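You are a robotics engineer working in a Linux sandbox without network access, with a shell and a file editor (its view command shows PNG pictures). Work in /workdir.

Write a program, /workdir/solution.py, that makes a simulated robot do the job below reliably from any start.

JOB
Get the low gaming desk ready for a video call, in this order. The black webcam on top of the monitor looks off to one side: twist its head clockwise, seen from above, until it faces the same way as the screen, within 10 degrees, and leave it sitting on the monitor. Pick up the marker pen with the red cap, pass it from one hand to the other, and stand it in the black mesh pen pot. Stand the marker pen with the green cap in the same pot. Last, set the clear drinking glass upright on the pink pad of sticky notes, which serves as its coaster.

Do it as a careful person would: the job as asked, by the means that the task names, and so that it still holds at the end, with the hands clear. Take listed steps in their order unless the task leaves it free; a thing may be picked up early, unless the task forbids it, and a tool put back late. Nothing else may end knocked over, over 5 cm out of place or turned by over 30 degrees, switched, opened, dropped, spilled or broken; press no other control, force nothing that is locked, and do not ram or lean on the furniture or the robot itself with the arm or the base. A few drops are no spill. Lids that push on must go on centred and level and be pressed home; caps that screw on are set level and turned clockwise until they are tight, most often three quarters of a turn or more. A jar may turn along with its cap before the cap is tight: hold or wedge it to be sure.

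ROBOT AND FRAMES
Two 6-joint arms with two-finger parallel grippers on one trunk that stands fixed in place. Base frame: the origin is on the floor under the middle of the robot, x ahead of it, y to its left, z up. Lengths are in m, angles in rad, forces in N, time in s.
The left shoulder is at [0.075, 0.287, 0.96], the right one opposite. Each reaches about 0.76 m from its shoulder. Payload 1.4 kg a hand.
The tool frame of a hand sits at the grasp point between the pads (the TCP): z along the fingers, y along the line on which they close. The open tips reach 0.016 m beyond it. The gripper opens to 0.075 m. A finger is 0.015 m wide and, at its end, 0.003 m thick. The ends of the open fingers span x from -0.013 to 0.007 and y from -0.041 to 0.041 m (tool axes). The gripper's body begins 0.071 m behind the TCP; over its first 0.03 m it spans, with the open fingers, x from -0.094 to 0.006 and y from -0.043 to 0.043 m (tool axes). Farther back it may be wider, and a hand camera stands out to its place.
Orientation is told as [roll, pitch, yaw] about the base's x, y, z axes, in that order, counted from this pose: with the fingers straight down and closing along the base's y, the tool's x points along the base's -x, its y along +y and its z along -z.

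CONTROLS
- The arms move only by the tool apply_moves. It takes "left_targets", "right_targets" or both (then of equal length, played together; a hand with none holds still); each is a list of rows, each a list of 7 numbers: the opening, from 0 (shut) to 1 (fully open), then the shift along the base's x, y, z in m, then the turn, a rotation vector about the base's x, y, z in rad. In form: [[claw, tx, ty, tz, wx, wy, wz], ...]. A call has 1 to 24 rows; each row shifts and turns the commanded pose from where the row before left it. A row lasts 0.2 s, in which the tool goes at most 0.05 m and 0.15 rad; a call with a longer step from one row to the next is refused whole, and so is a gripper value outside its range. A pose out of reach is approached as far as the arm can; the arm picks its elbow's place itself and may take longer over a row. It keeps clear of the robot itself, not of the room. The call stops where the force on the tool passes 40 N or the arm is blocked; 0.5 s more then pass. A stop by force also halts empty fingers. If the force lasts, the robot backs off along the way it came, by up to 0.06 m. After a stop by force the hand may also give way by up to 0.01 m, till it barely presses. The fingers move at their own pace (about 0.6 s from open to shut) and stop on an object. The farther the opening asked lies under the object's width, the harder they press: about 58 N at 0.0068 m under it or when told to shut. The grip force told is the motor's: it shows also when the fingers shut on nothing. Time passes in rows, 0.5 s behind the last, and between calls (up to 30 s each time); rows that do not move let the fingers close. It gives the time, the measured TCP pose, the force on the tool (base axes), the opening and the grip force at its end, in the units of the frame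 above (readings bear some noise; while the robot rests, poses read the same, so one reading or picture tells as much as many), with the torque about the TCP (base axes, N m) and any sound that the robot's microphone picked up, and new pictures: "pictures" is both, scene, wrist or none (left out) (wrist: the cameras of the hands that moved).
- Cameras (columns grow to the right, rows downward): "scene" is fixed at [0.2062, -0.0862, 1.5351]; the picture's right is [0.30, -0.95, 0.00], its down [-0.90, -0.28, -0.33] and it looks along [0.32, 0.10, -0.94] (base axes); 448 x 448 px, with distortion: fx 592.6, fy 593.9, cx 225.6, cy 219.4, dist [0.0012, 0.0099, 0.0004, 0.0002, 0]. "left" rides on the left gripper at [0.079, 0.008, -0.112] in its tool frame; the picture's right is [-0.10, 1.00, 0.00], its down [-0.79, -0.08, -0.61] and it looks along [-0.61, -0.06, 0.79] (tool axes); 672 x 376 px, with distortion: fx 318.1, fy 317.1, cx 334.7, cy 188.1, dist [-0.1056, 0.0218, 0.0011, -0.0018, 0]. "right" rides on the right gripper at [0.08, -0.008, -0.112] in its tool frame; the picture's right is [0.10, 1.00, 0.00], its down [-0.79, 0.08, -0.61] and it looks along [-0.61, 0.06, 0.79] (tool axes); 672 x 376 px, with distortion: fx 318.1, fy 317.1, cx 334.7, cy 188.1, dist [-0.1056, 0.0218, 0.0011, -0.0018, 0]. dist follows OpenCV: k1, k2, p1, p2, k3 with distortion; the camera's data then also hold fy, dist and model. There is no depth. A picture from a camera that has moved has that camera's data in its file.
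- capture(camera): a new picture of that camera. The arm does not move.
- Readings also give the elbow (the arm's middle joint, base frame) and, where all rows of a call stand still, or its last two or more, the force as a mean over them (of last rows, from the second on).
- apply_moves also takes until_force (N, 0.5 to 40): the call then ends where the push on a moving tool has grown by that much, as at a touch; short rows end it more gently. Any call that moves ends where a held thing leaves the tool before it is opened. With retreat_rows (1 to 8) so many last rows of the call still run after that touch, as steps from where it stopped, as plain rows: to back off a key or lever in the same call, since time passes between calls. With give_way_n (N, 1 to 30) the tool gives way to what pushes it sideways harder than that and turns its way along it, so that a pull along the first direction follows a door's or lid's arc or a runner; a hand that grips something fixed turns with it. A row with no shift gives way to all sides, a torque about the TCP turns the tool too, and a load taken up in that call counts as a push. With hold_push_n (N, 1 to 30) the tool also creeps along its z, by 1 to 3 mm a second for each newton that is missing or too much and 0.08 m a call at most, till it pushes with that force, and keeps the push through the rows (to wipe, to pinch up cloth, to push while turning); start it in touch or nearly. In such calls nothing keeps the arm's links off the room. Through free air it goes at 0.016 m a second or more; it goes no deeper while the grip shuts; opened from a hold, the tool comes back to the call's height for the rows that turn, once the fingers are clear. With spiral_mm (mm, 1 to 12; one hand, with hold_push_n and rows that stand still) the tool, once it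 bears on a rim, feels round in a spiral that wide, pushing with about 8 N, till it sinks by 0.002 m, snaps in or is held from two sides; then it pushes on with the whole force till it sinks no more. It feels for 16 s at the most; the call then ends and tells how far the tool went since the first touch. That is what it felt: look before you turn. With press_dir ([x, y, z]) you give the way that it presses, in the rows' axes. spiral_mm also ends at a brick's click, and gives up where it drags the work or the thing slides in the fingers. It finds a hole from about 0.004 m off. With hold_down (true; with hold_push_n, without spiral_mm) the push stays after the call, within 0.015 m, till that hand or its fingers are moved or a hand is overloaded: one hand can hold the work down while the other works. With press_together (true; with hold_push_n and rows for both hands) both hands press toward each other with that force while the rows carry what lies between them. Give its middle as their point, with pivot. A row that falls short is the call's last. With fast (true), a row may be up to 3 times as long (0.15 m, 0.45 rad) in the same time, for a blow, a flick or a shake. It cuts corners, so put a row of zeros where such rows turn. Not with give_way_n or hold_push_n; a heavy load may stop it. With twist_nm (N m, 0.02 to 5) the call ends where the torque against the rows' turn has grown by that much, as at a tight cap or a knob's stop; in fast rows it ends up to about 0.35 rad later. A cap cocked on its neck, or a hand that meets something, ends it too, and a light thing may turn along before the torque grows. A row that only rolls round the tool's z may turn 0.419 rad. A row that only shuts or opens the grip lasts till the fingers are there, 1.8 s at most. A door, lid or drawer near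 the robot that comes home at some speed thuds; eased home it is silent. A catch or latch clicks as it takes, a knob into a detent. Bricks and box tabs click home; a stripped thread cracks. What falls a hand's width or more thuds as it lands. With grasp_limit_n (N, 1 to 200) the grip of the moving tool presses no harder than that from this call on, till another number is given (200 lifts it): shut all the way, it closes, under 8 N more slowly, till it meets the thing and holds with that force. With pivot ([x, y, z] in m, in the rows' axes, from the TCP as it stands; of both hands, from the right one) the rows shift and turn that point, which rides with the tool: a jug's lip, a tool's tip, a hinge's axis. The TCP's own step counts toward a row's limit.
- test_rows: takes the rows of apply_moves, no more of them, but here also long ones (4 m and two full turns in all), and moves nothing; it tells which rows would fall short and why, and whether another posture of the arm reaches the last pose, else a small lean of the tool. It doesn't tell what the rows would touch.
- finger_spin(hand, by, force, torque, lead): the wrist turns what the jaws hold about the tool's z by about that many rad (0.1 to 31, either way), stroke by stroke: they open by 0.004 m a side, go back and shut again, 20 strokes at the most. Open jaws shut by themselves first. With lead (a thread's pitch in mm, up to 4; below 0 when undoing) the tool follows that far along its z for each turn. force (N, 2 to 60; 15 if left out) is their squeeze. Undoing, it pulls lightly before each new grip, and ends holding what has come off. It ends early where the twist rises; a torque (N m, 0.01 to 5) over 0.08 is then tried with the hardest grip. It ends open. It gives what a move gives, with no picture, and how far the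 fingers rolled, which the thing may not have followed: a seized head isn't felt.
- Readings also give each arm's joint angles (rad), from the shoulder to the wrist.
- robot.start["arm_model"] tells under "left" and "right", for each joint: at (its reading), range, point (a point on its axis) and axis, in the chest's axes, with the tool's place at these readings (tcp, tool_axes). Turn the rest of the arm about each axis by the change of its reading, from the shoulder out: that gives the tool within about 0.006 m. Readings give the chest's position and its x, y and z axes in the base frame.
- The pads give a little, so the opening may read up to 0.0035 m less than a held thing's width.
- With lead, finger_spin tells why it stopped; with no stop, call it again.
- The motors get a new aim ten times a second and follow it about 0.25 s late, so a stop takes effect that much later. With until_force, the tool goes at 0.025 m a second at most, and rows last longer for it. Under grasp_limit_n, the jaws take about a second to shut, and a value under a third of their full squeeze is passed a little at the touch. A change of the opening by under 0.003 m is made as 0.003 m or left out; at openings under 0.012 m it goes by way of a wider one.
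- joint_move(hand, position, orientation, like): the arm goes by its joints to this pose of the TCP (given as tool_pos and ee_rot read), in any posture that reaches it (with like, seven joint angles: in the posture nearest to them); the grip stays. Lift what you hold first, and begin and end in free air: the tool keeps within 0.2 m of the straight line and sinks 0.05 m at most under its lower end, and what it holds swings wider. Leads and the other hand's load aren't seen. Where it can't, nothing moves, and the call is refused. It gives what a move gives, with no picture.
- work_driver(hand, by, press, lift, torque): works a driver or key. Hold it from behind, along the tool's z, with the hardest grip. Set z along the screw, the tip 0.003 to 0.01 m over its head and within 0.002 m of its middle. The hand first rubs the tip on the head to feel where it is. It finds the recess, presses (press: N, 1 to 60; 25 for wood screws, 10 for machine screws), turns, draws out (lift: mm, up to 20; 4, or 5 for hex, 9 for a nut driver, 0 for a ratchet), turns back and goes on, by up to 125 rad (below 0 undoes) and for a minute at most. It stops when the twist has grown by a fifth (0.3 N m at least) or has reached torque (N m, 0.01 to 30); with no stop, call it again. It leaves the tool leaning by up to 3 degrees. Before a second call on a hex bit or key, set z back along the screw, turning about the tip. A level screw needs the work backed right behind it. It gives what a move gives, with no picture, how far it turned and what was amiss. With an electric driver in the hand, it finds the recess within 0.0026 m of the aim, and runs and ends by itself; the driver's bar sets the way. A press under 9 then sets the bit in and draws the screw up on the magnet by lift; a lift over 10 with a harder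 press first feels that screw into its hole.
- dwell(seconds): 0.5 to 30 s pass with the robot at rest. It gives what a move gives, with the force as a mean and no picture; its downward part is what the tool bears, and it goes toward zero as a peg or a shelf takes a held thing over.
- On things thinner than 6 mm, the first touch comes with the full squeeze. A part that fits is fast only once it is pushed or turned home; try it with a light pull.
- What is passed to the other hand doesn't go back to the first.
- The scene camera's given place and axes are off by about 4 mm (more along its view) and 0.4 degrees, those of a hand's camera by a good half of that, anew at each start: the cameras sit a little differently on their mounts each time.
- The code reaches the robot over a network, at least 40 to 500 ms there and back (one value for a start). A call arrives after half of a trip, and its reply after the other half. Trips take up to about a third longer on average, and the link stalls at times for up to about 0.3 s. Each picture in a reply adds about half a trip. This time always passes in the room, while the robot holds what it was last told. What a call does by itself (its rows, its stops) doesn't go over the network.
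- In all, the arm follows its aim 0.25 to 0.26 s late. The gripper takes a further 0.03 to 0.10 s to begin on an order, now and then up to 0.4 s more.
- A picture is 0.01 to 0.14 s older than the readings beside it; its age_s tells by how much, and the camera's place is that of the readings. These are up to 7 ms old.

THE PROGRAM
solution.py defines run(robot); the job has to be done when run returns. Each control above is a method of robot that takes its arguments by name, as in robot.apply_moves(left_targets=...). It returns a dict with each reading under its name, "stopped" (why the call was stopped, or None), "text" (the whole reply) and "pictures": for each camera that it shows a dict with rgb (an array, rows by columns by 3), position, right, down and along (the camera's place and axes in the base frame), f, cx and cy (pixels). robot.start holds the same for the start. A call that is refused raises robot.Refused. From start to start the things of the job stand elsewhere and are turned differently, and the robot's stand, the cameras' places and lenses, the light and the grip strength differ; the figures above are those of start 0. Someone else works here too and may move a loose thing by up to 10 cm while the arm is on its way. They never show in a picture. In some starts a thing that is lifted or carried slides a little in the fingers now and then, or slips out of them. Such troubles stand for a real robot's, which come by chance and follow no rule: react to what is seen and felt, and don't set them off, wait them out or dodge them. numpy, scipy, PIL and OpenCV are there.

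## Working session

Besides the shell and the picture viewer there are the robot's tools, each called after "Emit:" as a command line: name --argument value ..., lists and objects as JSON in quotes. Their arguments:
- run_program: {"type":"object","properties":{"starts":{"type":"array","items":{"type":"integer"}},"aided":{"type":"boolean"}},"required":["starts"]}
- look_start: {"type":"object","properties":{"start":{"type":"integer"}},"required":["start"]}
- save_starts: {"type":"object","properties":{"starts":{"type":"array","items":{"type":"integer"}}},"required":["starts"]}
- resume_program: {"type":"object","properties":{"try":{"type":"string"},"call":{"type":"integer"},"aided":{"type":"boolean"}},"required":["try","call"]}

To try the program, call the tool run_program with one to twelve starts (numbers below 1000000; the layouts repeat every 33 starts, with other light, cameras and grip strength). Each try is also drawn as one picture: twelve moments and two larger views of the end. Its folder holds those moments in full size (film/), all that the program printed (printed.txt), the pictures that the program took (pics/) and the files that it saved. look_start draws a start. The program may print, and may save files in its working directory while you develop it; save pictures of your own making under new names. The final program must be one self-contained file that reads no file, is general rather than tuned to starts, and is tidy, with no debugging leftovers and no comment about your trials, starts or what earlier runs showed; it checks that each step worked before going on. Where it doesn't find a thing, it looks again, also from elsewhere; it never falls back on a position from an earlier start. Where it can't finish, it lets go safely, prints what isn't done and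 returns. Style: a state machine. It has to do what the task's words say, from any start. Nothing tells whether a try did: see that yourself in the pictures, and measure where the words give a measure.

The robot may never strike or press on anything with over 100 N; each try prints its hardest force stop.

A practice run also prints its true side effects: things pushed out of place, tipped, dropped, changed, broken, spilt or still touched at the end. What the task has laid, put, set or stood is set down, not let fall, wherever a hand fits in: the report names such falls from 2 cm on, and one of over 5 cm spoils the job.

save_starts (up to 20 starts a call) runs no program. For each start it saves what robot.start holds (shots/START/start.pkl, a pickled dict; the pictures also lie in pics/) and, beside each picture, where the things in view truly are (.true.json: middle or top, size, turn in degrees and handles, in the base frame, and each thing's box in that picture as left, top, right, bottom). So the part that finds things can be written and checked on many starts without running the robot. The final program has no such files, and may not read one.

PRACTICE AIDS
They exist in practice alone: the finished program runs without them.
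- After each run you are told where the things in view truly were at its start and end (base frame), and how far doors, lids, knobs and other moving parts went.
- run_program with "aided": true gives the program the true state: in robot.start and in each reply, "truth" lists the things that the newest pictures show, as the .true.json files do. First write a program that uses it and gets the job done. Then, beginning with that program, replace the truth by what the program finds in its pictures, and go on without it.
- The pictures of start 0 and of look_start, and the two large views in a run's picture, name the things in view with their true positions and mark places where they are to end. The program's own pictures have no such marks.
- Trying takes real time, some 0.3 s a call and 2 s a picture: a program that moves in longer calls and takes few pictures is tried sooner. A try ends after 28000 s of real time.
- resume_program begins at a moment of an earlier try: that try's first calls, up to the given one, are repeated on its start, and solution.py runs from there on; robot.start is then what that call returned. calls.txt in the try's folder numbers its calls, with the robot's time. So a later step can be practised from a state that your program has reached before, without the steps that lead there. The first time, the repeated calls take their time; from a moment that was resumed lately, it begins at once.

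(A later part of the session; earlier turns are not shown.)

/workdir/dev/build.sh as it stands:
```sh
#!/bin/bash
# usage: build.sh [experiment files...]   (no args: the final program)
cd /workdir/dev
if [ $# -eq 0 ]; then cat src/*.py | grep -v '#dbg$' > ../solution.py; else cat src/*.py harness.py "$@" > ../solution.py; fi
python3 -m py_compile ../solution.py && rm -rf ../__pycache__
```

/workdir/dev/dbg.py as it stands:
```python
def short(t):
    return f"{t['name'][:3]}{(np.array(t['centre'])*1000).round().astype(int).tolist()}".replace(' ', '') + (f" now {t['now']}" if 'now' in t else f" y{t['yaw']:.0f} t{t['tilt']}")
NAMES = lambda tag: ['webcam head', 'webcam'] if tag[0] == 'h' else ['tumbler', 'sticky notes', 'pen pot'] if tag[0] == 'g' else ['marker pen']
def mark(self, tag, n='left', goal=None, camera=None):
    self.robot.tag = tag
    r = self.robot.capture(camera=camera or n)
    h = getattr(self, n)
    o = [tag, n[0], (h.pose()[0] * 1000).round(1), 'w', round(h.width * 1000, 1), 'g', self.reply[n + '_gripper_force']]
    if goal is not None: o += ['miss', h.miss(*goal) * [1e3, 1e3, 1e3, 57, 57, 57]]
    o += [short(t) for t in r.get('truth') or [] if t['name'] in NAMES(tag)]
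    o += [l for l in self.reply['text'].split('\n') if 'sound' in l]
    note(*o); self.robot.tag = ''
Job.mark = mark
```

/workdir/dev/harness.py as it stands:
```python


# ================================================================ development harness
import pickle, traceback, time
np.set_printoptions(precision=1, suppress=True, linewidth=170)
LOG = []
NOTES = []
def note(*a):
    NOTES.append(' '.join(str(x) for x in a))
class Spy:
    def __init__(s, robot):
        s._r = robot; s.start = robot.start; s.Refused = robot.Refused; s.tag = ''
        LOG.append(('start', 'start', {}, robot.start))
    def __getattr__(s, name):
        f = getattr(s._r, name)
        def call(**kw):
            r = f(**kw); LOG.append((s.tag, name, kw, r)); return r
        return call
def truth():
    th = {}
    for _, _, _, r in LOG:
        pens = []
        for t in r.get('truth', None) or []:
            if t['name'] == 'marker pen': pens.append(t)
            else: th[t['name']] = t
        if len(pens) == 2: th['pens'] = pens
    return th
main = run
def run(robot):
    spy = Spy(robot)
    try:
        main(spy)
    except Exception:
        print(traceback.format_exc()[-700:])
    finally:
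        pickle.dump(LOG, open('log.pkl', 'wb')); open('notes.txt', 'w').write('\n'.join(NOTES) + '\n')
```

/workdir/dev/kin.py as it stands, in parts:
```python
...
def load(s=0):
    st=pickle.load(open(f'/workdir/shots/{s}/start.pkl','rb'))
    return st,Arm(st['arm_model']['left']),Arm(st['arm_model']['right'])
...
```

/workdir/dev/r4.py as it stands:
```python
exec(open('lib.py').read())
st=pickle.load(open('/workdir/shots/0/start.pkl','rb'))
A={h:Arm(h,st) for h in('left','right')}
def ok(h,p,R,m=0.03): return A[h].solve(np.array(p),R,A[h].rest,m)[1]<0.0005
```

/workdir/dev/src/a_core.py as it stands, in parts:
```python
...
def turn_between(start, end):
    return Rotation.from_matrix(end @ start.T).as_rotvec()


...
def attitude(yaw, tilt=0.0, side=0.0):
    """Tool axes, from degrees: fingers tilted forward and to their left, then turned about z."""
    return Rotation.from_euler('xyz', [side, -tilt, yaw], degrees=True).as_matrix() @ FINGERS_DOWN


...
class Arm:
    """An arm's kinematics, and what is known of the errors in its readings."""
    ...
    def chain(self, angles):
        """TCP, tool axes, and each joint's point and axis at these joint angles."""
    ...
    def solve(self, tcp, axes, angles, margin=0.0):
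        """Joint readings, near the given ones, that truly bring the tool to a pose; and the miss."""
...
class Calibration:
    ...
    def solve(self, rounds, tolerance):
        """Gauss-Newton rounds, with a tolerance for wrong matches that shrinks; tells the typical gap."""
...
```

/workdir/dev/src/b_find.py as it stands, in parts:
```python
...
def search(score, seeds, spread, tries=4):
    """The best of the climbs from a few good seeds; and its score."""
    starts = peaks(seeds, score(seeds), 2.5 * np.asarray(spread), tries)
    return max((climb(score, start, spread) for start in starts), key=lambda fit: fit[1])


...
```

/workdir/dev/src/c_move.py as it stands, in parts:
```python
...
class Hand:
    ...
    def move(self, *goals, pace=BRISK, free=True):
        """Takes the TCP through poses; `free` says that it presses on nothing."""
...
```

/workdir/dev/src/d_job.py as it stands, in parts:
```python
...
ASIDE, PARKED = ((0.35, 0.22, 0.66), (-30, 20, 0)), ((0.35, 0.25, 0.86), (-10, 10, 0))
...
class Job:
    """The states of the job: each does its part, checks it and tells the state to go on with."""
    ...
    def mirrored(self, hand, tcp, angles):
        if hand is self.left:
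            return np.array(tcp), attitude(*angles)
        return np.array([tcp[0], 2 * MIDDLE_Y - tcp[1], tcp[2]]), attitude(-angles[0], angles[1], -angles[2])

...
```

Emit:
run_program --starts '[22,2]' --aided true

```text
start 22: the program ran to its end; ended at 202 s after 100 calls; force stops 0; side effects: marker is still touched; picture: runs/011_start22/film.png
truly, at the start (base frame, m): webcam head middle [0.563, 0.046, 0.739], turned to 40.0 degrees (shut -60.0, open 60.0); marker pen middle [0.343, 0.04, 0.409], turned -90.0 degrees; pen pot middle [0.352, -0.1, 0.357], turned -90.0 degrees; marker pen middle [0.367, 0.04, 0.409], turned -90.0 degrees; tumbler middle [0.355, 0.04, 0.354], turned -90.0 degrees; sticky notes middle [0.355, -0.195, 0.313], turned -90.0 degrees; webcam middle [0.569, 0.046, 0.695], turned -90.0 degrees; extension lead plug middle [0.309, 0.486, 0.76], turned -6.0 degrees
truly, at the end (base frame, m): webcam head middle [0.562, 0.044, 0.739], turned to 1.2 degrees (shut -60.0, open 60.0); marker pen middle [0.358, -0.069, 0.539], turned -155.0 degrees; pen pot middle [0.352, -0.1, 0.357], turned -90.0 degrees; marker pen middle [0.367, 0.04, 0.409], turned -90.0 degrees; tumbler middle [0.355, 0.04, 0.354], turned -90.0 degrees; sticky notes middle [0.355, -0.195, 0.313], turned -90.0 degrees; webcam middle [0.569, 0.044, 0.695], turned -92.0 degrees; monitor screen middle [0.561, -0.011, 0.524], turned to -0.2 degrees (shut -4.0, open 15.0); function key middle [0.43, -0.068, 0.332], slid to -0.0 (shut 0.0, open 0.004); second control key middle [0.429, -0.094, 0.332], slid to -0.0 (shut 0.0, open 0.004); second alt key middle [0.43, -0.045, 0.332], slid to -0.0 (shut 0.0, open 0.004); back arrow key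 middle [0.429, -0.122, 0.332], slid to -0.0 (shut 0.0, open 0.004); slash key middle [0.448, -0.066, 0.333], slid to -0.0 (shut 0.0, open 0.004); down arrow key middle [0.428, -0.14, 0.332], slid to -0.0 (shut 0.0, open 0.004); second shift key middle [0.448, -0.101, 0.333], slid to -0.0 (shut 0.0, open 0.004); full stop key middle [0.449, -0.047, 0.333], slid to -0.0 (shut 0.0, open 0.004)
truly, parts that move: webcam head turns from -60 (shut) to 60 (open) degrees: 40 at the start, 1.2 to 40 on the way, 1.2 at the end; monitor screen turns from -4 (shut) to 15 (open) degrees: -0 at the start, -0.2 to -0 on the way, -0.2 at the end; keypad zero key slides from 0 (shut) to 4 (open) mm: -0 at the start, -0 to -0 on the way, -0 at the end; forward arrow key slides from 0 (shut) to 4 (open) mm: -0 at the start, -0 to -0 on the way, -0 at the end; decimal key slides from 0 (shut) to 4 (open) mm: -0 at the start, -0 to -0 on the way, -0 at the end; down arrow key slides from 0 (shut) to 4 (open) mm: -0 at the start, -0 to -0 on the way, -0 at the end; back arrow key slides from 0 (shut) to 4 (open) mm: -0 at the start, -0 to -0 on the way, -0 at the end; keypad one key slides from 0 (shut) to 4 (open) mm: -0 at the start, -0 to -0 on the way, -0 at the end
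stand_pen: the right hand was stopped (right hand out of reach, approached as far as the arm can)
Not done: pass the red pen over and stand it in the pot

start 2: the program ran to its end; ended at 320 s after 164 calls; force stops 0; side effects: marker is still touched; picture: runs/011_start2/film.png
truly, at the start (base frame, m): webcam head middle [0.613, 0.096, 0.739], turned to 40.0 degrees (shut -60.0, open 60.0); marker pen middle [0.393, 0.09, 0.409], turned -90.0 degrees; pen pot middle [0.395, -0.037, 0.357], turned 178.0 degrees; marker pen middle [0.417, 0.09, 0.409], turned -90.0 degrees; tumbler middle [0.405, 0.09, 0.354], turned -90.0 degrees; sticky notes middle [0.405, -0.145, 0.313], turned -90.0 degrees; webcam middle [0.619, 0.096, 0.695], turned -90.0 degrees
truly, at the end (base frame, m): webcam head middle [0.613, 0.094, 0.739], turned to -1.3 degrees (shut -60.0, open 60.0); marker pen middle [0.389, -0.037, 0.373], turned 174.0 degrees; pen pot middle [0.395, -0.037, 0.357], turned 178.0 degrees; marker pen middle [0.39, -0.02, 0.531], turned 178.0 degrees; tumbler middle [0.405, 0.09, 0.354], turned -90.0 degrees; sticky notes middle [0.405, -0.145, 0.313], turned -90.0 degrees; webcam middle [0.619, 0.095, 0.695], turned -90.0 degrees; monitor screen middle [0.611, 0.039, 0.524], turned to -0.2 degrees (shut -4.0, open 15.0); function key middle [0.48, -0.018, 0.332], slid to -0.0 (shut 0.0, open 0.004); second control key middle [0.479, -0.044, 0.332], slid to -0.0 (shut 0.0, open 0.004); second alt key middle [0.48, 0.005, 0.332], slid to -0.0 (shut 0.0, open 0.004); back arrow key middle [0.479, -0.072, 0.332], slid to -0.0 (shut 0.0, open 0.004); slash key middle [0.498, -0.016, 0.333], slid to -0.0 (shut 0.0, open 0.004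); full stop key middle [0.499, 0.002, 0.333], slid to -0.0 (shut 0.0, open 0.004); second shift key middle [0.498, -0.051, 0.333], slid to -0.0 (shut 0.0, open 0.004); down arrow key middle [0.478, -0.09, 0.332], slid to -0.0 (shut 0.0, open 0.004)
truly, parts that move: webcam head turns from -60 (shut) to 60 (open) degrees: 40 at the start, -1.3 to 40.2 on the way, -1.3 at the end; monitor screen turns from -4 (shut) to 15 (open) degrees: -0 at the start, -0.2 to -0 on the way, -0.2 at the end; decimal key slides from 0 (shut) to 4 (open) mm: -0 at the start, -0 to -0 on the way, -0 at the end; keypad zero key slides from 0 (shut) to 4 (open) mm: -0 at the start, -0 to -0 on the way, -0 at the end; keypad enter key slides from 0 (shut) to 4 (open) mm: -0 at the start, -0 to -0 on the way, -0 at the end; forward arrow key slides from 0 (shut) to 4 (open) mm: -0 at the start, -0 to -0 on the way, -0 at the end; keypad three key slides from 0 (shut) to 4 (open) mm: -0 at the start, -0 to -0 on the way, -0 at the end; keypad two key slides from 0 (shut) to 4 (open) mm: -0 at the start, -0 to -0 on the way, -0 at the end
stand_pen: the right hand was stopped (right hand out of reach, approached as far as the arm can)
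Not done: stand the green pen in the pot
```

```bash
cd /workdir/dev; cat ../runs/011_start2/notes.txt | cut -c1-200; tail -n 9 ../runs/011_start22/notes.txt | cut -c1-200; python3 - <<'E'
import pickle
for d in('22','2'):
    log=pickle.load(open(f'/workdir/runs/011_start{d}/log.pkl','rb'))
    r=[x for x in log if x[1]=='apply_moves'][-1][3]
    print({k:v for k,v in r.items() if 'reach' in k or k in('right_joint angles','right_tool_pos','left_tool_pos','right_ee_rot','right_elbow')})
E
```

```text
== survey call 1
survey [585.8  10.8 508.6] [ 393.7 -142.3  320. ] 0.94 [383.9 -34.6 406. ] 0.57 [392.5  90.3 400. ] [382.2  91.8 409.7] [406.4  91.8 408.2]
== find_webcam call 36
head [606.7 100.5 736.2] 39.1 0.6 [0.69, 0.5]
head l [463.6  30.7 849.8] w 75.1 g 0.0 web[613,96,739] now 40.0 web[619,96,695] y-90 t3
== twist_webcam call 41
head [607.  100.4 737. ] 40.3 0.47 [0.68, 0.5, 0.07, 0.62]
hgrip l [608.2  97.5 743.6] w 27.0 g 10.9 miss [-2.6  1.5 -2.6 -0.1  0.5 -0.1] web[612,94,740] now 40.2 web[620,96,696] y-90 t2
== find_webcam call 59
head [608.6 100.1 736. ] -1.4 0.65 [0.76, 0.55]
head l [462.4  30.9 845.8] w 74.5 g 0.1 web[613,94,739] now -1.3 web[619,95,695] y-90 t4
== find_pen call 64
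seek pen [383.4  93.4 410.5] [  0.7 -57.3  -0.7] 1.01
== pick_pen call 68
near [ 383.2   94.   410.5    7.4 -999.9  -11.9] [0.96]
near [ 383.    93.9  410.5    6.8 -999.9  -12. ] [0.9]
at l [381.4  98.8 418.1] w 25.5 g 0.1 miss [-0.5  0.1 -0.6  0.   0.   0.1] mar[393,90,409] y-90 t0 mar[417,90,409] y-90 t0
up l [379.4 100.2 457.2] w 15.7 g 27.8 mar[387,92,447] y-90 t30 mar[417,90,409] y-90 t0
== pass_pen call 85
hold [ -1.2   0.    9.  -64.3] -> [ -2.2  -0.8   9.8 -64.9] [0.42, 0.76, 0.58]
take r [414.2 -25.4 573.8] w 40.0 g 0.1 miss [-0.2 -0.4  0.2  0.1  0.2  0. ] mar[421,4,541] y-91 t53 mar[417,90,409] y-90 t0
taken r [413.6 -25.5 572.2] w 18.8 g 27.3 mar[421,4,541] y-91 t53 mar[417,90,409] y-90 t0
== stand_pen call 98
way [ 0. 22. 20. -6.] room 8.5
hold [  19.     0.    43.2 -155.2] -> [  18.7   -0.5   41.9 -155. ] [0.56, 0.92]
pot [383.5 -33.1 406. ] 0.65
way [ 0. 22. 20. -6.] room 8.5
in r [361.2 -40.1 422.2] w 18.8 g 27.4 miss [-0.5 -0.5 -0.3  0.2 -0.  -0. ] mar[389,-42,381] y-179 t70 mar[417,90,409] y-90 t0
== check_pen call 114
check [383.9 -33.7 406. ] 0.51 [ 377.4  -34.9  375.2 -528.9   66.7  846. ] 0.77 1.0
checked r [344. -32. 576.] w 74.5 g 0.1 mar[389,-37,373] y174 t67 mar[417,90,409] y-90 t0
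== find_pen call 118
seek pen [406.5  93.8 408.3] [  1.  -57.3  -1.8] 0.97
== pick_pen call 123
near [ 406.3   94.2  408.3    4.6 -999.5  -31.1] [0.96]
near [ 406.4   94.3  408.3    4.7 -999.5  -30.6] [0.89]
at l [405.5  99.  415.7] w 33.1 g 0.1 miss [ 0.9  0.3 -0.3 -0.  -0.3 -0.2] mar[389,-37,373] y174 t67 mar[417,90,409] y-90 t0
up l [404.1 102.8 453.5] w 15.9 g 26.8 mar[389,-37,373] y174 t67 mar[411,92,446] y-90 t0
== pass_pen call 140
hold [ -0.8   0.    8.4 -63.2] -> [ -3.5  -0.9   9.  -65.4] [0.42, 0.69, 0.57]
take r [414.3 -23.6 574.4] w 39.7 g 0.0 miss [ 0.5  1.1  1.2  0.2 -0.5  0.2] mar[389,-37,373] y174 t67 mar[422,7,542] y-91 t46
taken r [416.  -22.9 575.6] w 19.1 g 26.7 mar[389,-37,373] y174 t67 mar[423,7,543] y-91 t46
== stand_pen call 155
way [ 0.  8. 12. 21.] room 4.9
hold [  19.6    0.    43.4 -155. ] -> [  19.7   -1.3   44.1 -155.4] [0.58, 0.8]
pot [383.6 -32.5 406. ] 0.61
way [ 0.  8. 12. 21.] room 4.9
TROUBLE the right hand was stopped (right hand out of reach, approached as far as the arm can)
trouble l [383.1 126.8 625.5] w 74.8 g 0.1 mar[389,-37,373] y174 t67 mar[390,-20,531] y178 t81
trouble r [373.7 -16.8 576.5] w 19.1 g 26.3 mar[389,-37,373] y174 t67 mar[390,-20,531] y178 t81
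trouble l [383.1 126.8 625.5] w 74.8 g 0.1 mar[389,-37,373] y174 t67 mar[390,-20,531] y178 t81
== give_up call 165
take r [363.8 -24.3 572.1] w 40.3 g 0.0 miss [ 0.4  0.3  0.7 -0.1 -0.3 -0. ] mar[373,3,541] y-91 t48 mar[367,40,409] y-90 t0
taken r [363.8 -23.9 571.6] w 19.2 g 28.3 mar[373,3,541] y-91 t48 mar[367,40,409] y-90 t0
== stand_pen call 94
way [-15.  22.  20.  -6.] room 8.6
TROUBLE the right hand was stopped (right hand out of reach, approached as far as the arm can)
trouble l [342.4  68.2 621.3] w 74.9 g 0.1 mar[358,-69,539] y-155 t63 mar[367,40,409] y-90 t0
trouble r [328.  -75.6 577.3] w 19.2 g 28.6 mar[358,-69,539] y-155 t63 mar[367,40,409] y-90 t0
trouble l [342.4  68.2 621.3] w 74.9 g 0.1 mar[358,-69,539] y-155 t63 mar[367,40,409] y-90 t0
== give_up call 101
{'left_tool_pos': [0.3474, 0.054, 0.6247], 'right_tool_pos': [0.3366, -0.0787, 0.5779], 'right_ee_rot': [0.068, -0.916, 0.243], 'right_joint angles': [0.806, 1.414, 0.0, 2.293, -1.426, 1.944, 0.358], 'right_elbow': [0.2539, -0.0969, 1.001], 'right hand out of reach, approached as far as the arm can': "row 6 (row 6: the arm would meet the robot's body; short by 0.003 m and 0.052 rad)"}
{'left_tool_pos': [0.3897, 0.1181, 0.6278], 'right_tool_pos': [0.3822, -0.0177, 0.5749], 'right_ee_rot': [0.003, -0.555, -0.036], 'right_joint angles': [0.806, 1.255, 0.0, 1.747, -0.253, 1.974, 0.761], 'right_elbow': [0.2471, -0.104, 1.042], 'right hand out of reach, approached as far as the arm can': 'row 3 (row 3: the arm would meet the other arm; short by 0.008 m and 0.0 rad)'}
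```

```bash
cd /workdir/runs/011_start22; ls film; python3 -c "
import cv2,glob
f=sorted(glob.glob('film/*')); im=cv2.imread('film.png'); print(im.shape, cv2.imread(f[-1]).shape)
cv2.imwrite('/workdir/dev/a.png',im[im.shape[0]//2:])"
```

```text
00_0s.png
01_15s.png
02_34s.png
03_48s.png
04_63s.png
05_89s.png
06_104s.png
07_125s.png
08_145s.png
09_163s.png
10_199s.png
11_202s.png
(1000, 1280, 3) (400, 640, 3)
```

View /workdir/dev/a.png

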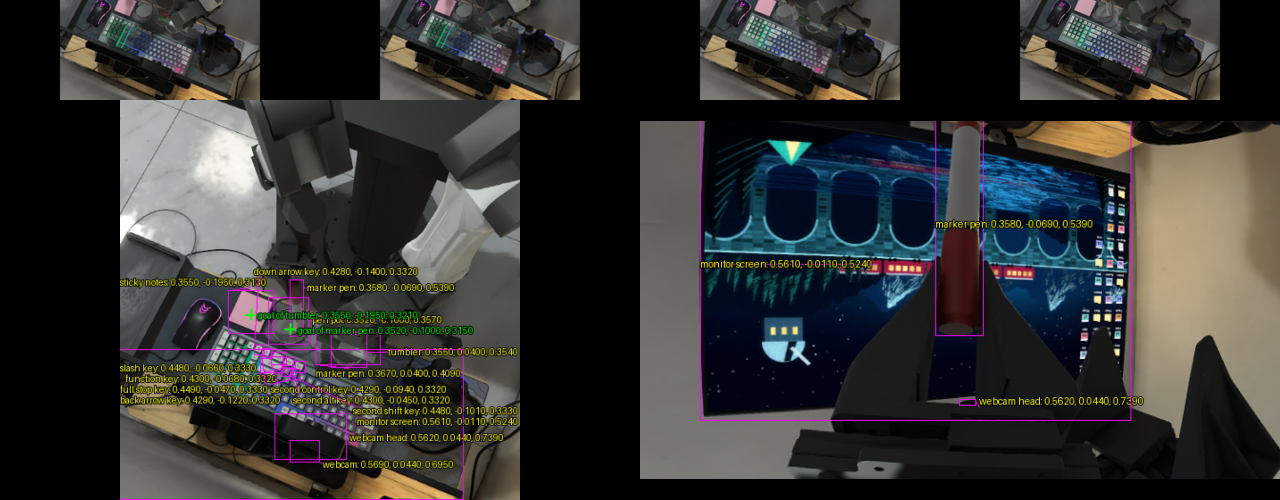

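```bash
cd /workdir/dev; cat > x4.py <<'E'
def main(robot):
    j = Job(robot); h = j.right
    j.left.move((np.array([0.34, 0.3, 0.95]), attitude(0)))
    h.move(j.mirrored(h, *ASIDE))
    cur = h.arm.chain(h.command)[:2]; out = []
    for y in (-0.2, -0.08, 0.04):
      for z in (0.42, 0.5, 0.58, 0.66):
        for yaw, tilt in ((0, -5), (0, 15), (0, 35), (0, 50), (-30, 35), (45, 45)):
            R = attitude(yaw, tilt); p = np.array([0.40, y, z])
            rows = [[1, *(p - cur[0]), *turn_between(cur[1], R)]] + [[1, -0.01, 0, 0, 0, 0, 0]] * 23
            r = robot.test_rows(right_targets=rows)
            out.append((y, z, yaw, tilt, r['text']))
    pickle.dump(out, open('body.pkl', 'wb'))
    print(out[40][4][:600])
E
./build.sh dbg.py x4.py
```

```text
(no output)
```

Emit:
run_program --starts '[22]' --aided true

```text
start 22: the program ran to its end; ended at 13 s after 74 calls; force stops 0; side effects: none; picture: runs/012_start22/film.png
truly, at the start (base frame, m): webcam head middle [0.563, 0.046, 0.739], turned to 40.0 degrees (shut -60.0, open 60.0); marker pen middle [0.343, 0.04, 0.409], turned -90.0 degrees; pen pot middle [0.352, -0.1, 0.357], turned -90.0 degrees; marker pen middle [0.367, 0.04, 0.409], turned -90.0 degrees; tumbler middle [0.355, 0.04, 0.354], turned -90.0 degrees; sticky notes middle [0.355, -0.195, 0.313], turned -90.0 degrees; webcam middle [0.569, 0.046, 0.695], turned -90.0 degrees; extension lead plug middle [0.309, 0.486, 0.76], turned -6.0 degrees
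truly, at the end (base frame, m): webcam head middle [0.563, 0.046, 0.739], turned to 40.0 degrees (shut -60.0, open 60.0); marker pen middle [0.343, 0.04, 0.409], turned -90.0 degrees; pen pot middle [0.352, -0.1, 0.357], turned -90.0 degrees; marker pen middle [0.367, 0.04, 0.409], turned -90.0 degrees; tumbler middle [0.355, 0.04, 0.354], turned -90.0 degrees; sticky notes middle [0.355, -0.195, 0.313], turned -90.0 degrees; extension lead plug middle [0.309, 0.486, 0.76], turned -6.0 degrees; forward mouse button middle [0.441, -0.262, 0.33], slid to -0.0 (shut 0.0, open 0.001); menu mouse button middle [0.458, -0.313, 0.334], slid to -0.0 (shut 0.0, open 0.001); scroll wheel middle [0.464, -0.297, 0.334], turned to -0.0 degrees (shut 0.0, open 360.0); mouse middle [0.429, -0.292, 0.329], turned -99.0 degrees; main mouse button middle [0.464, -0.281, 0.334], slid to -0.0 (shut 0.0, open 0.001); keypad enter key middle [0.436, -0.219, 0.333], slid to -0.0 (shut 0.0, open 0.004); decimal key middle [0.427, -0.201, 0.332], slid to -0.0 (shut 0.0, open 0.004); keypad three key middle [0.446, -0.201, 0.333], slid to -0.0 (shut 0.0, open 0.004); keypad zero key middle [0.427, -0.182, 0.332], slid to -0.0 (shut 0.0, open 0.004)
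truly, parts that move: webcam head turns from -60 (shut) to 60 (open) degrees: 40 at the start, 40 to 40 on the way, 40 at the end; menu mouse button slides from 0 (shut) to 1 (open) mm: -0 at the start, -0 to -0 on the way, -0 at the end; scroll wheel turns from 0 (shut) to 360 (open) degrees: -0 at the start, -0 to -0 on the way, -0 at the end; main mouse button slides from 0 (shut) to 1 (open) mm: -0 at the start, -0 to -0 on the way, -0 at the end; keypad enter key slides from 0 (shut) to 4 (open) mm: -0 at the start, -0 to -0 on the way, -0 at the end; decimal key slides from 0 (shut) to 4 (open) mm: -0 at the start, -0 to -0 on the way, -0 at the end; keypad three key slides from 0 (shut) to 4 (open) mm: -0 at the start, -0 to -0 on the way, -0 at the end; keypad zero key slides from 0 (shut) to 4 (open) mm: -0 at the start, -0 to -0 on the way, -0 at the end
right hand would fall short: row 15, 16, 17, 18, 19, 20, 21, 22, 23, 24 (row 15: the arm would meet the robot's body; short by 0.004 m and 0.0 rad; no clear posture reaches the last pose from here)
```

```bash
cd /workdir/dev; cat > r8.py <<'E'
exec(open('r4.py').read())
import re
st=pickle.load(open('/workdir/runs/012_start22/log.pkl','rb'))[0][3]; a=Arm('right',st)
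for y,z,yaw,tilt,t in pickle.load(open('/workdir/runs/012_start22/body.pkl','rb')):
    m=re.search(r'\(row (\d+): ([^;]*);',t)
    if not m: continue
    k=int(m.group(1)); x=0.40-0.01*(k-1)
    if 'body' not in m.group(2): continue
    R=attitude(yaw,tilt); q,e=a.solve(np.array([x,y,z]),R,a.rest); P=a.chain(q)[2]
    print(y,z,yaw,tilt,'x',round(x,2),'w4',(P[3]*1000).round().astype(int),'w5',(P[4]*1000).round().astype(int),'cam',((np.array([x,y,z])+R@[.08,0,-.112])*1000).round().astype(int),q[3].round(2))
E
python3 r8.py
```

```text
-0.2 0.42 0 35 x 0.2 w4 [ 122 -223  649] w5 [ 163 -172  597] cam [  70 -200  466] -1.34
-0.2 0.42 -30 35 x 0.2 w4 [ 146 -173  655] w5 [ 171 -138  584] cam [  88 -135  466] -0.78
-0.2 0.5 0 15 x 0.18 w4 [ 168 -209  745] w5 [ 209 -175  680] cam [  74 -200  587] -1.05
-0.2 0.5 0 35 x 0.23 w4 [ 145 -223  727] w5 [ 197 -176  680] cam [ 100 -200  546] -1.44
-0.2 0.5 -30 35 x 0.22 w4 [ 163 -177  735] w5 [ 194 -140  666] cam [ 108 -135  546] -0.87
-0.2 0.58 0 15 x 0.22 w4 [ 206 -209  824] w5 [ 252 -180  761] cam [ 114 -200  667] -0.84
-0.2 0.58 0 35 x 0.3 w4 [ 207 -219  805] w5 [ 270 -184  762] cam [ 170 -200  626] -1.22
-0.2 0.58 -30 35 x 0.27 w4 [ 205 -182  813] w5 [ 248 -146  751] cam [ 158 -135  626] -0.81
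-0.2 0.58 45 45 x 0.31 w4 [ 202 -271  786] w5 [ 278 -255  754] cam [ 214 -296  603] -1.51
-0.2 0.66 0 -5 x 0.24 w4 [ 304 -198  896] w5 [ 335 -185  819] cam [ 170 -200  779] 0.05
-0.2 0.66 0 15 x 0.19 w4 [ 177 -209  904] w5 [ 220 -176  840] cam [  84 -200  747] -0.67
-0.2 0.66 0 35 x 0.29 w4 [ 198 -219  885] w5 [ 260 -183  842] cam [ 160 -200  706] -1.04
-0.2 0.66 0 50 x 0.35 w4 [ 203 -225  852] w5 [ 275 -187  829] cam [ 213 -200  671] -1.42
-0.2 0.66 -30 35 x 0.25 w4 [ 188 -180  894] w5 [ 227 -144  829] cam [ 138 -135  706] -0.58
-0.2 0.66 45 45 x 0.31 w4 [ 202 -271  866] w5 [ 278 -255  834] cam [ 214 -296  683] -1.35
-0.08 0.42 0 15 x 0.2 w4 [194 -89 665] w5 [220 -47 598] cam [ 94 -80 507] -0.5
-0.08 0.42 0 35 x 0.27 w4 [ 195 -102  650] w5 [231 -50 596] cam [140 -80 466] -0.77
-0.08 0.42 0 50 x 0.31 w4 [ 187 -114  622] w5 [229 -53 583] cam [173 -80 431] -1.0
-0.08 0.42 -30 35 x 0.27 w4 [217 -52 656] w5 [240 -17 583] cam [158 -15 466] -0.21
-0.08 0.42 45 45 x 0.24 w4 [ 148 -183  621] w5 [ 196 -119  597] cam [ 144 -176  443] -1.48
-0.08 0.5 0 15 x 0.19 w4 [184 -89 745] w5 [209 -46 677] cam [ 84 -80 587] -0.52
-0.08 0.5 0 35 x 0.25 w4 [ 178 -101  731] w5 [210 -48 675] cam [120 -80 546] -0.79
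-0.08 0.5 0 50 x 0.28 w4 [ 163 -112  705] w5 [197 -50 660] cam [143 -80 511] -1.04
-0.08 0.5 -30 35 x 0.24 w4 [190 -48 736] w5 [207 -15 660] cam [128 -15 546] -0.2
-0.08 0.58 0 15 x 0.21 w4 [203 -89 825] w5 [231 -48 758] cam [104 -80 667] -0.4
-0.08 0.58 0 35 x 0.28 w4 [ 204 -103  810] w5 [242 -51 757] cam [150 -80 626] -0.71
-0.08 0.58 0 50 x 0.33 w4 [ 204 -114  780] w5 [250 -55 744] cam [193 -80 591] -1.03
-0.08 0.58 -30 35 x 0.26 w4 [208 -51 816] w5 [229 -16 742] cam [148 -15 626] -0.14
-0.08 0.58 45 45 x 0.3 w4 [ 200 -176  781] w5 [ 260 -123  757] cam [ 204 -176  603] -1.39
-0.08 0.66 0 -5 x 0.24 w4 [302 -77 896] w5 [327 -53 819] cam [170 -80 779] 0.25
-0.08 0.66 0 15 x 0.19 w4 [184 -89 905] w5 [209 -46 837] cam [ 84 -80 747] -0.19
-0.08 0.66 0 35 x 0.27 w4 [ 195 -102  890] w5 [231 -50 836] cam [140 -80 706] -0.51
-0.08 0.66 0 50 x 0.33 w4 [ 204 -114  860] w5 [250 -55 824] cam [193 -80 671] -0.87
-0.08 0.66 -30 35 x 0.25 w4 [199 -49 896] w5 [218 -16 821] cam [138 -15 706] 0.06
-0.08 0.66 45 45 x 0.3 w4 [ 200 -176  861] w5 [ 260 -123  837] cam [ 204 -176  683] -1.23
0.04 0.42 0 35 x 0.36 w4 [285  17 650] w5 [322  70 596] cam [230  40 466] -0.13
0.04 0.42 0 50 x 0.4 w4 [277   6 622] w5 [320  67 583] cam [263  40 431] -0.36
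0.04 0.42 45 45 x 0.31 w4 [220 -64 622] w5 [265   2 596] cam [214 -56 443] -0.95
0.04 0.5 0 15 x 0.21 w4 [206  33 746] w5 [225  76 676] cam [104  40 587] -0.02
0.04 0.5 0 35 x 0.26 w4 [193  22 733] w5 [215  75 672] cam [130  40 546] -0.24
0.04 0.5 0 50 x 0.3 w4 [189  12 708] w5 [215  73 657] cam [163  40 511] -0.45
0.04 0.5 -30 35 x 0.25 w4 [202  78 735] w5 [212 106 657] cam [138 105 546] 0.37
0.04 0.5 45 45 x 0.26 w4 [176 -67 702] w5 [212   4 676] cam [164 -56 523] -1.09
0.04 0.58 0 15 x 0.21 w4 [206  33 826] w5 [225  76 756] cam [104  40 667] 0.05
0.04 0.58 0 35 x 0.27 w4 [202  22 813] w5 [226  75 752] cam [140  40 626] -0.18
0.04 0.58 0 50 x 0.32 w4 [206  10 787] w5 [236  72 739] cam [183  40 591] -0.44
0.04 0.58 -30 35 x 0.25 w4 [202  78 815] w5 [212 106 737] cam [138 105 626] 0.41
0.04 0.58 45 45 x 0.29 w4 [202 -65 782] w5 [244   3 756] cam [194 -56 603] -1.01
0.04 0.66 0 -5 x 0.24 w4 [300  43 896] w5 [321  72 820] cam [170  40 779] 0.53
0.04 0.66 0 15 x 0.21 w4 [206  33 906] w5 [225  76 836] cam [104  40 747] 0.21
0.04 0.66 0 35 x 0.26 w4 [193  22 893] w5 [215  75 832] cam [130  40 706] -0.02
0.04 0.66 0 50 x 0.32 w4 [206  10 867] w5 [236  72 819] cam [183  40 671] -0.31
0.04 0.66 -30 35 x 0.25 w4 [202  78 895] w5 [212 106 817] cam [138 105 706] 0.54
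0.04 0.66 45 45 x 0.29 w4 [202 -65 862] w5 [244   3 836] cam [194 -56 683] -0.86
```

```bash
cd /workdir/dev; cat > r8.py <<'E'
exec(open('r4.py').read())
import re
from scipy.optimize import least_squares
st=pickle.load(open('/workdir/runs/012_start22/log.pkl','rb'))[0][3]; a=Arm('right',st); D=[]
for y,z,yaw,tilt,t in pickle.load(open('/workdir/runs/012_start22/body.pkl','rb')):
    m=re.search(r'\(row (\d+): ([^;]*);',t)
    if not m or 'body' not in m.group(2): continue
    k=int(m.group(1)); x=0.40-0.01*(k-1.5)
    R=attitude(yaw,tilt); q,e=a.solve(np.array([x,y,z]),R,a.rest); P=a.chain(q)[2]
    D.append(((y,z,yaw,tilt,round(x,3),round(e*1000)),P,np.array([x,y,z])+R@[.08,0,-.112],q))
def dist(P,box):
    pts=np.linspace(P[2],P[3],30)
    return np.min(np.hypot(np.maximum(pts[:,0]-box[0],0),np.maximum(np.maximum(box[1]-pts[:,2],pts[:,2]-box[2]),0)))
use=[d for d in D if d[0][3]>0 and d[0][5]<1]
f=least_squares(lambda p:[dist(d[1],p[:3])-p[3] for d in use],[0.15,0.8,0.89,0.05],loss='cauchy',f_scale=0.005); print(f.x*1000)
for d in D:
    e=dist(d[1],f.x)-f.x[3]
    if abs(e)>0.008: print(d[0],round(e*1000),(d[1][2]*1000).round(),(d[1][3]*1000).round(),(d[2]*1000).round(),d[3].round(2).tolist())
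print(len(D))
E
python3 r8.py
```

```text
[158.5 820.7 863.1  49.5]
(-0.2, 0.42, -30, 35, 0.205, 0) -9 [219. -80. 879.] [ 150. -175.  655.] [  93. -135.  466.] [0.95, 1.88, 1.98, -0.79, 2.18, 1.45]
(-0.2, 0.5, -30, 35, 0.225, 0) -12 [247. -86. 956.] [ 167. -178.  735.] [ 113. -135.  546.] [0.85, 1.59, 2.3, -0.88, 2.17, 1.33]
(-0.2, 0.58, 45, 45, 0.315, 0) 11 [ 335. -245. 1002.] [ 207. -270.  786.] [ 219. -296.  603.] [0.2, 1.41, 2.51, -1.48, 1.17, -0.44]
(-0.2, 0.66, 0, -5, 0.245, 0) 104 [ 256. -219. 1141.] [ 309. -198.  896.] [ 175. -200.  779.] [0.39, 0.81, 2.34, 0.07, 1.54, 0.39]
(-0.08, 0.5, 0, 15, 0.195, 0) -13 [207. -60. 995.] [189. -89. 745.] [ 89. -80. 587.] [1.02, 1.44, 2.08, -0.51, 1.79, 1.01]
(-0.08, 0.5, 0, 35, 0.255, 0) -16 [209. -59. 978.] [ 182. -102.  731.] [125. -80. 546.] [1.02, 1.5, 2.08, -0.79, 2.08, 0.93]
(-0.08, 0.5, 0, 50, 0.285, 0) -25 [201. -54. 947.] [ 167. -113.  704.] [148. -80. 511.] [1.05, 1.62, 2.04, -1.05, 2.3, 0.84]
(-0.08, 0.5, -30, 35, 0.245, 0) -14 [193. -51. 988.] [194. -49. 736.] [133. -15. 546.] [1.08, 1.47, 1.91, -0.21, 2.18, 1.61]
(-0.08, 0.66, 0, -5, 0.245, 0) 101 [ 228. -148. 1125.] [307. -77. 896.] [175. -80. 779.] [0.74, 0.9, 2.05, 0.26, 1.51, 0.73]
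(0.04, 0.42, 0, 35, 0.365, 0) 9 [217. -83. 870.] [289.  17. 650.] [235.  40. 466.] [0.95, 1.92, 0.95, -0.12, 2.05, 0.85]
(0.04, 0.5, 0, 15, 0.215, 0) -14 [177. -42. 984.] [211.  33. 746.] [109.  40. 587.] [1.14, 1.48, 1.57, -0.02, 1.81, 1.13]
(0.04, 0.5, 0, 35, 0.265, 0) -24 [172. -39. 976.] [198.  22. 733.] [135.  40. 546.] [1.17, 1.51, 1.6, -0.24, 2.13, 1.09]
(0.04, 0.5, 0, 50, 0.305, 0) -28 [172. -39. 954.] [193.  11. 708.] [168.  40. 511.] [1.17, 1.59, 1.57, -0.46, 2.35, 0.98]
(0.04, 0.5, -30, 35, 0.255, 0) -27 [163. -35. 957.] [206.  77. 735.] [143. 105. 546.] [1.2, 1.58, 1.3, 0.36, 2.17, 1.76]
(0.04, 0.5, 45, 45, 0.265, 0) -23 [190. -48. 954.] [180. -67. 702.] [169. -56. 523.] [1.09, 1.6, 1.87, -1.09, 1.79, 0.22]
(0.04, 0.58, 0, 35, 0.275, 0) -9 [ 172.  -56. 1050.] [207.  21. 813.] [145.  40. 626.] [1.14, 1.22, 1.81, -0.18, 2.12, 1.06]
(0.04, 0.58, -30, 35, 0.255, 0) -13 [ 159.  -44. 1031.] [206.  77. 815.] [143. 105. 626.] [1.2, 1.3, 1.54, 0.41, 2.17, 1.76]
(0.04, 0.66, 0, -5, 0.245, 0) 96 [ 207.  -94. 1084.] [305.  43. 896.] [175.  40. 779.] [0.95, 1.08, 1.57, 0.54, 1.5, 0.95]
(0.04, 0.66, 0, 15, 0.215, 0) 18 [ 155.  -90. 1119.] [211.  33. 906.] [109.  40. 747.] [1.14, 0.92, 1.89, 0.21, 1.81, 1.13]
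(0.04, 0.66, -30, 35, 0.255, 0) 8 [ 150.  -69. 1093.] [206.  77. 895.] [143. 105. 706.] [1.2, 1.04, 1.67, 0.53, 2.17, 1.76]
54
```

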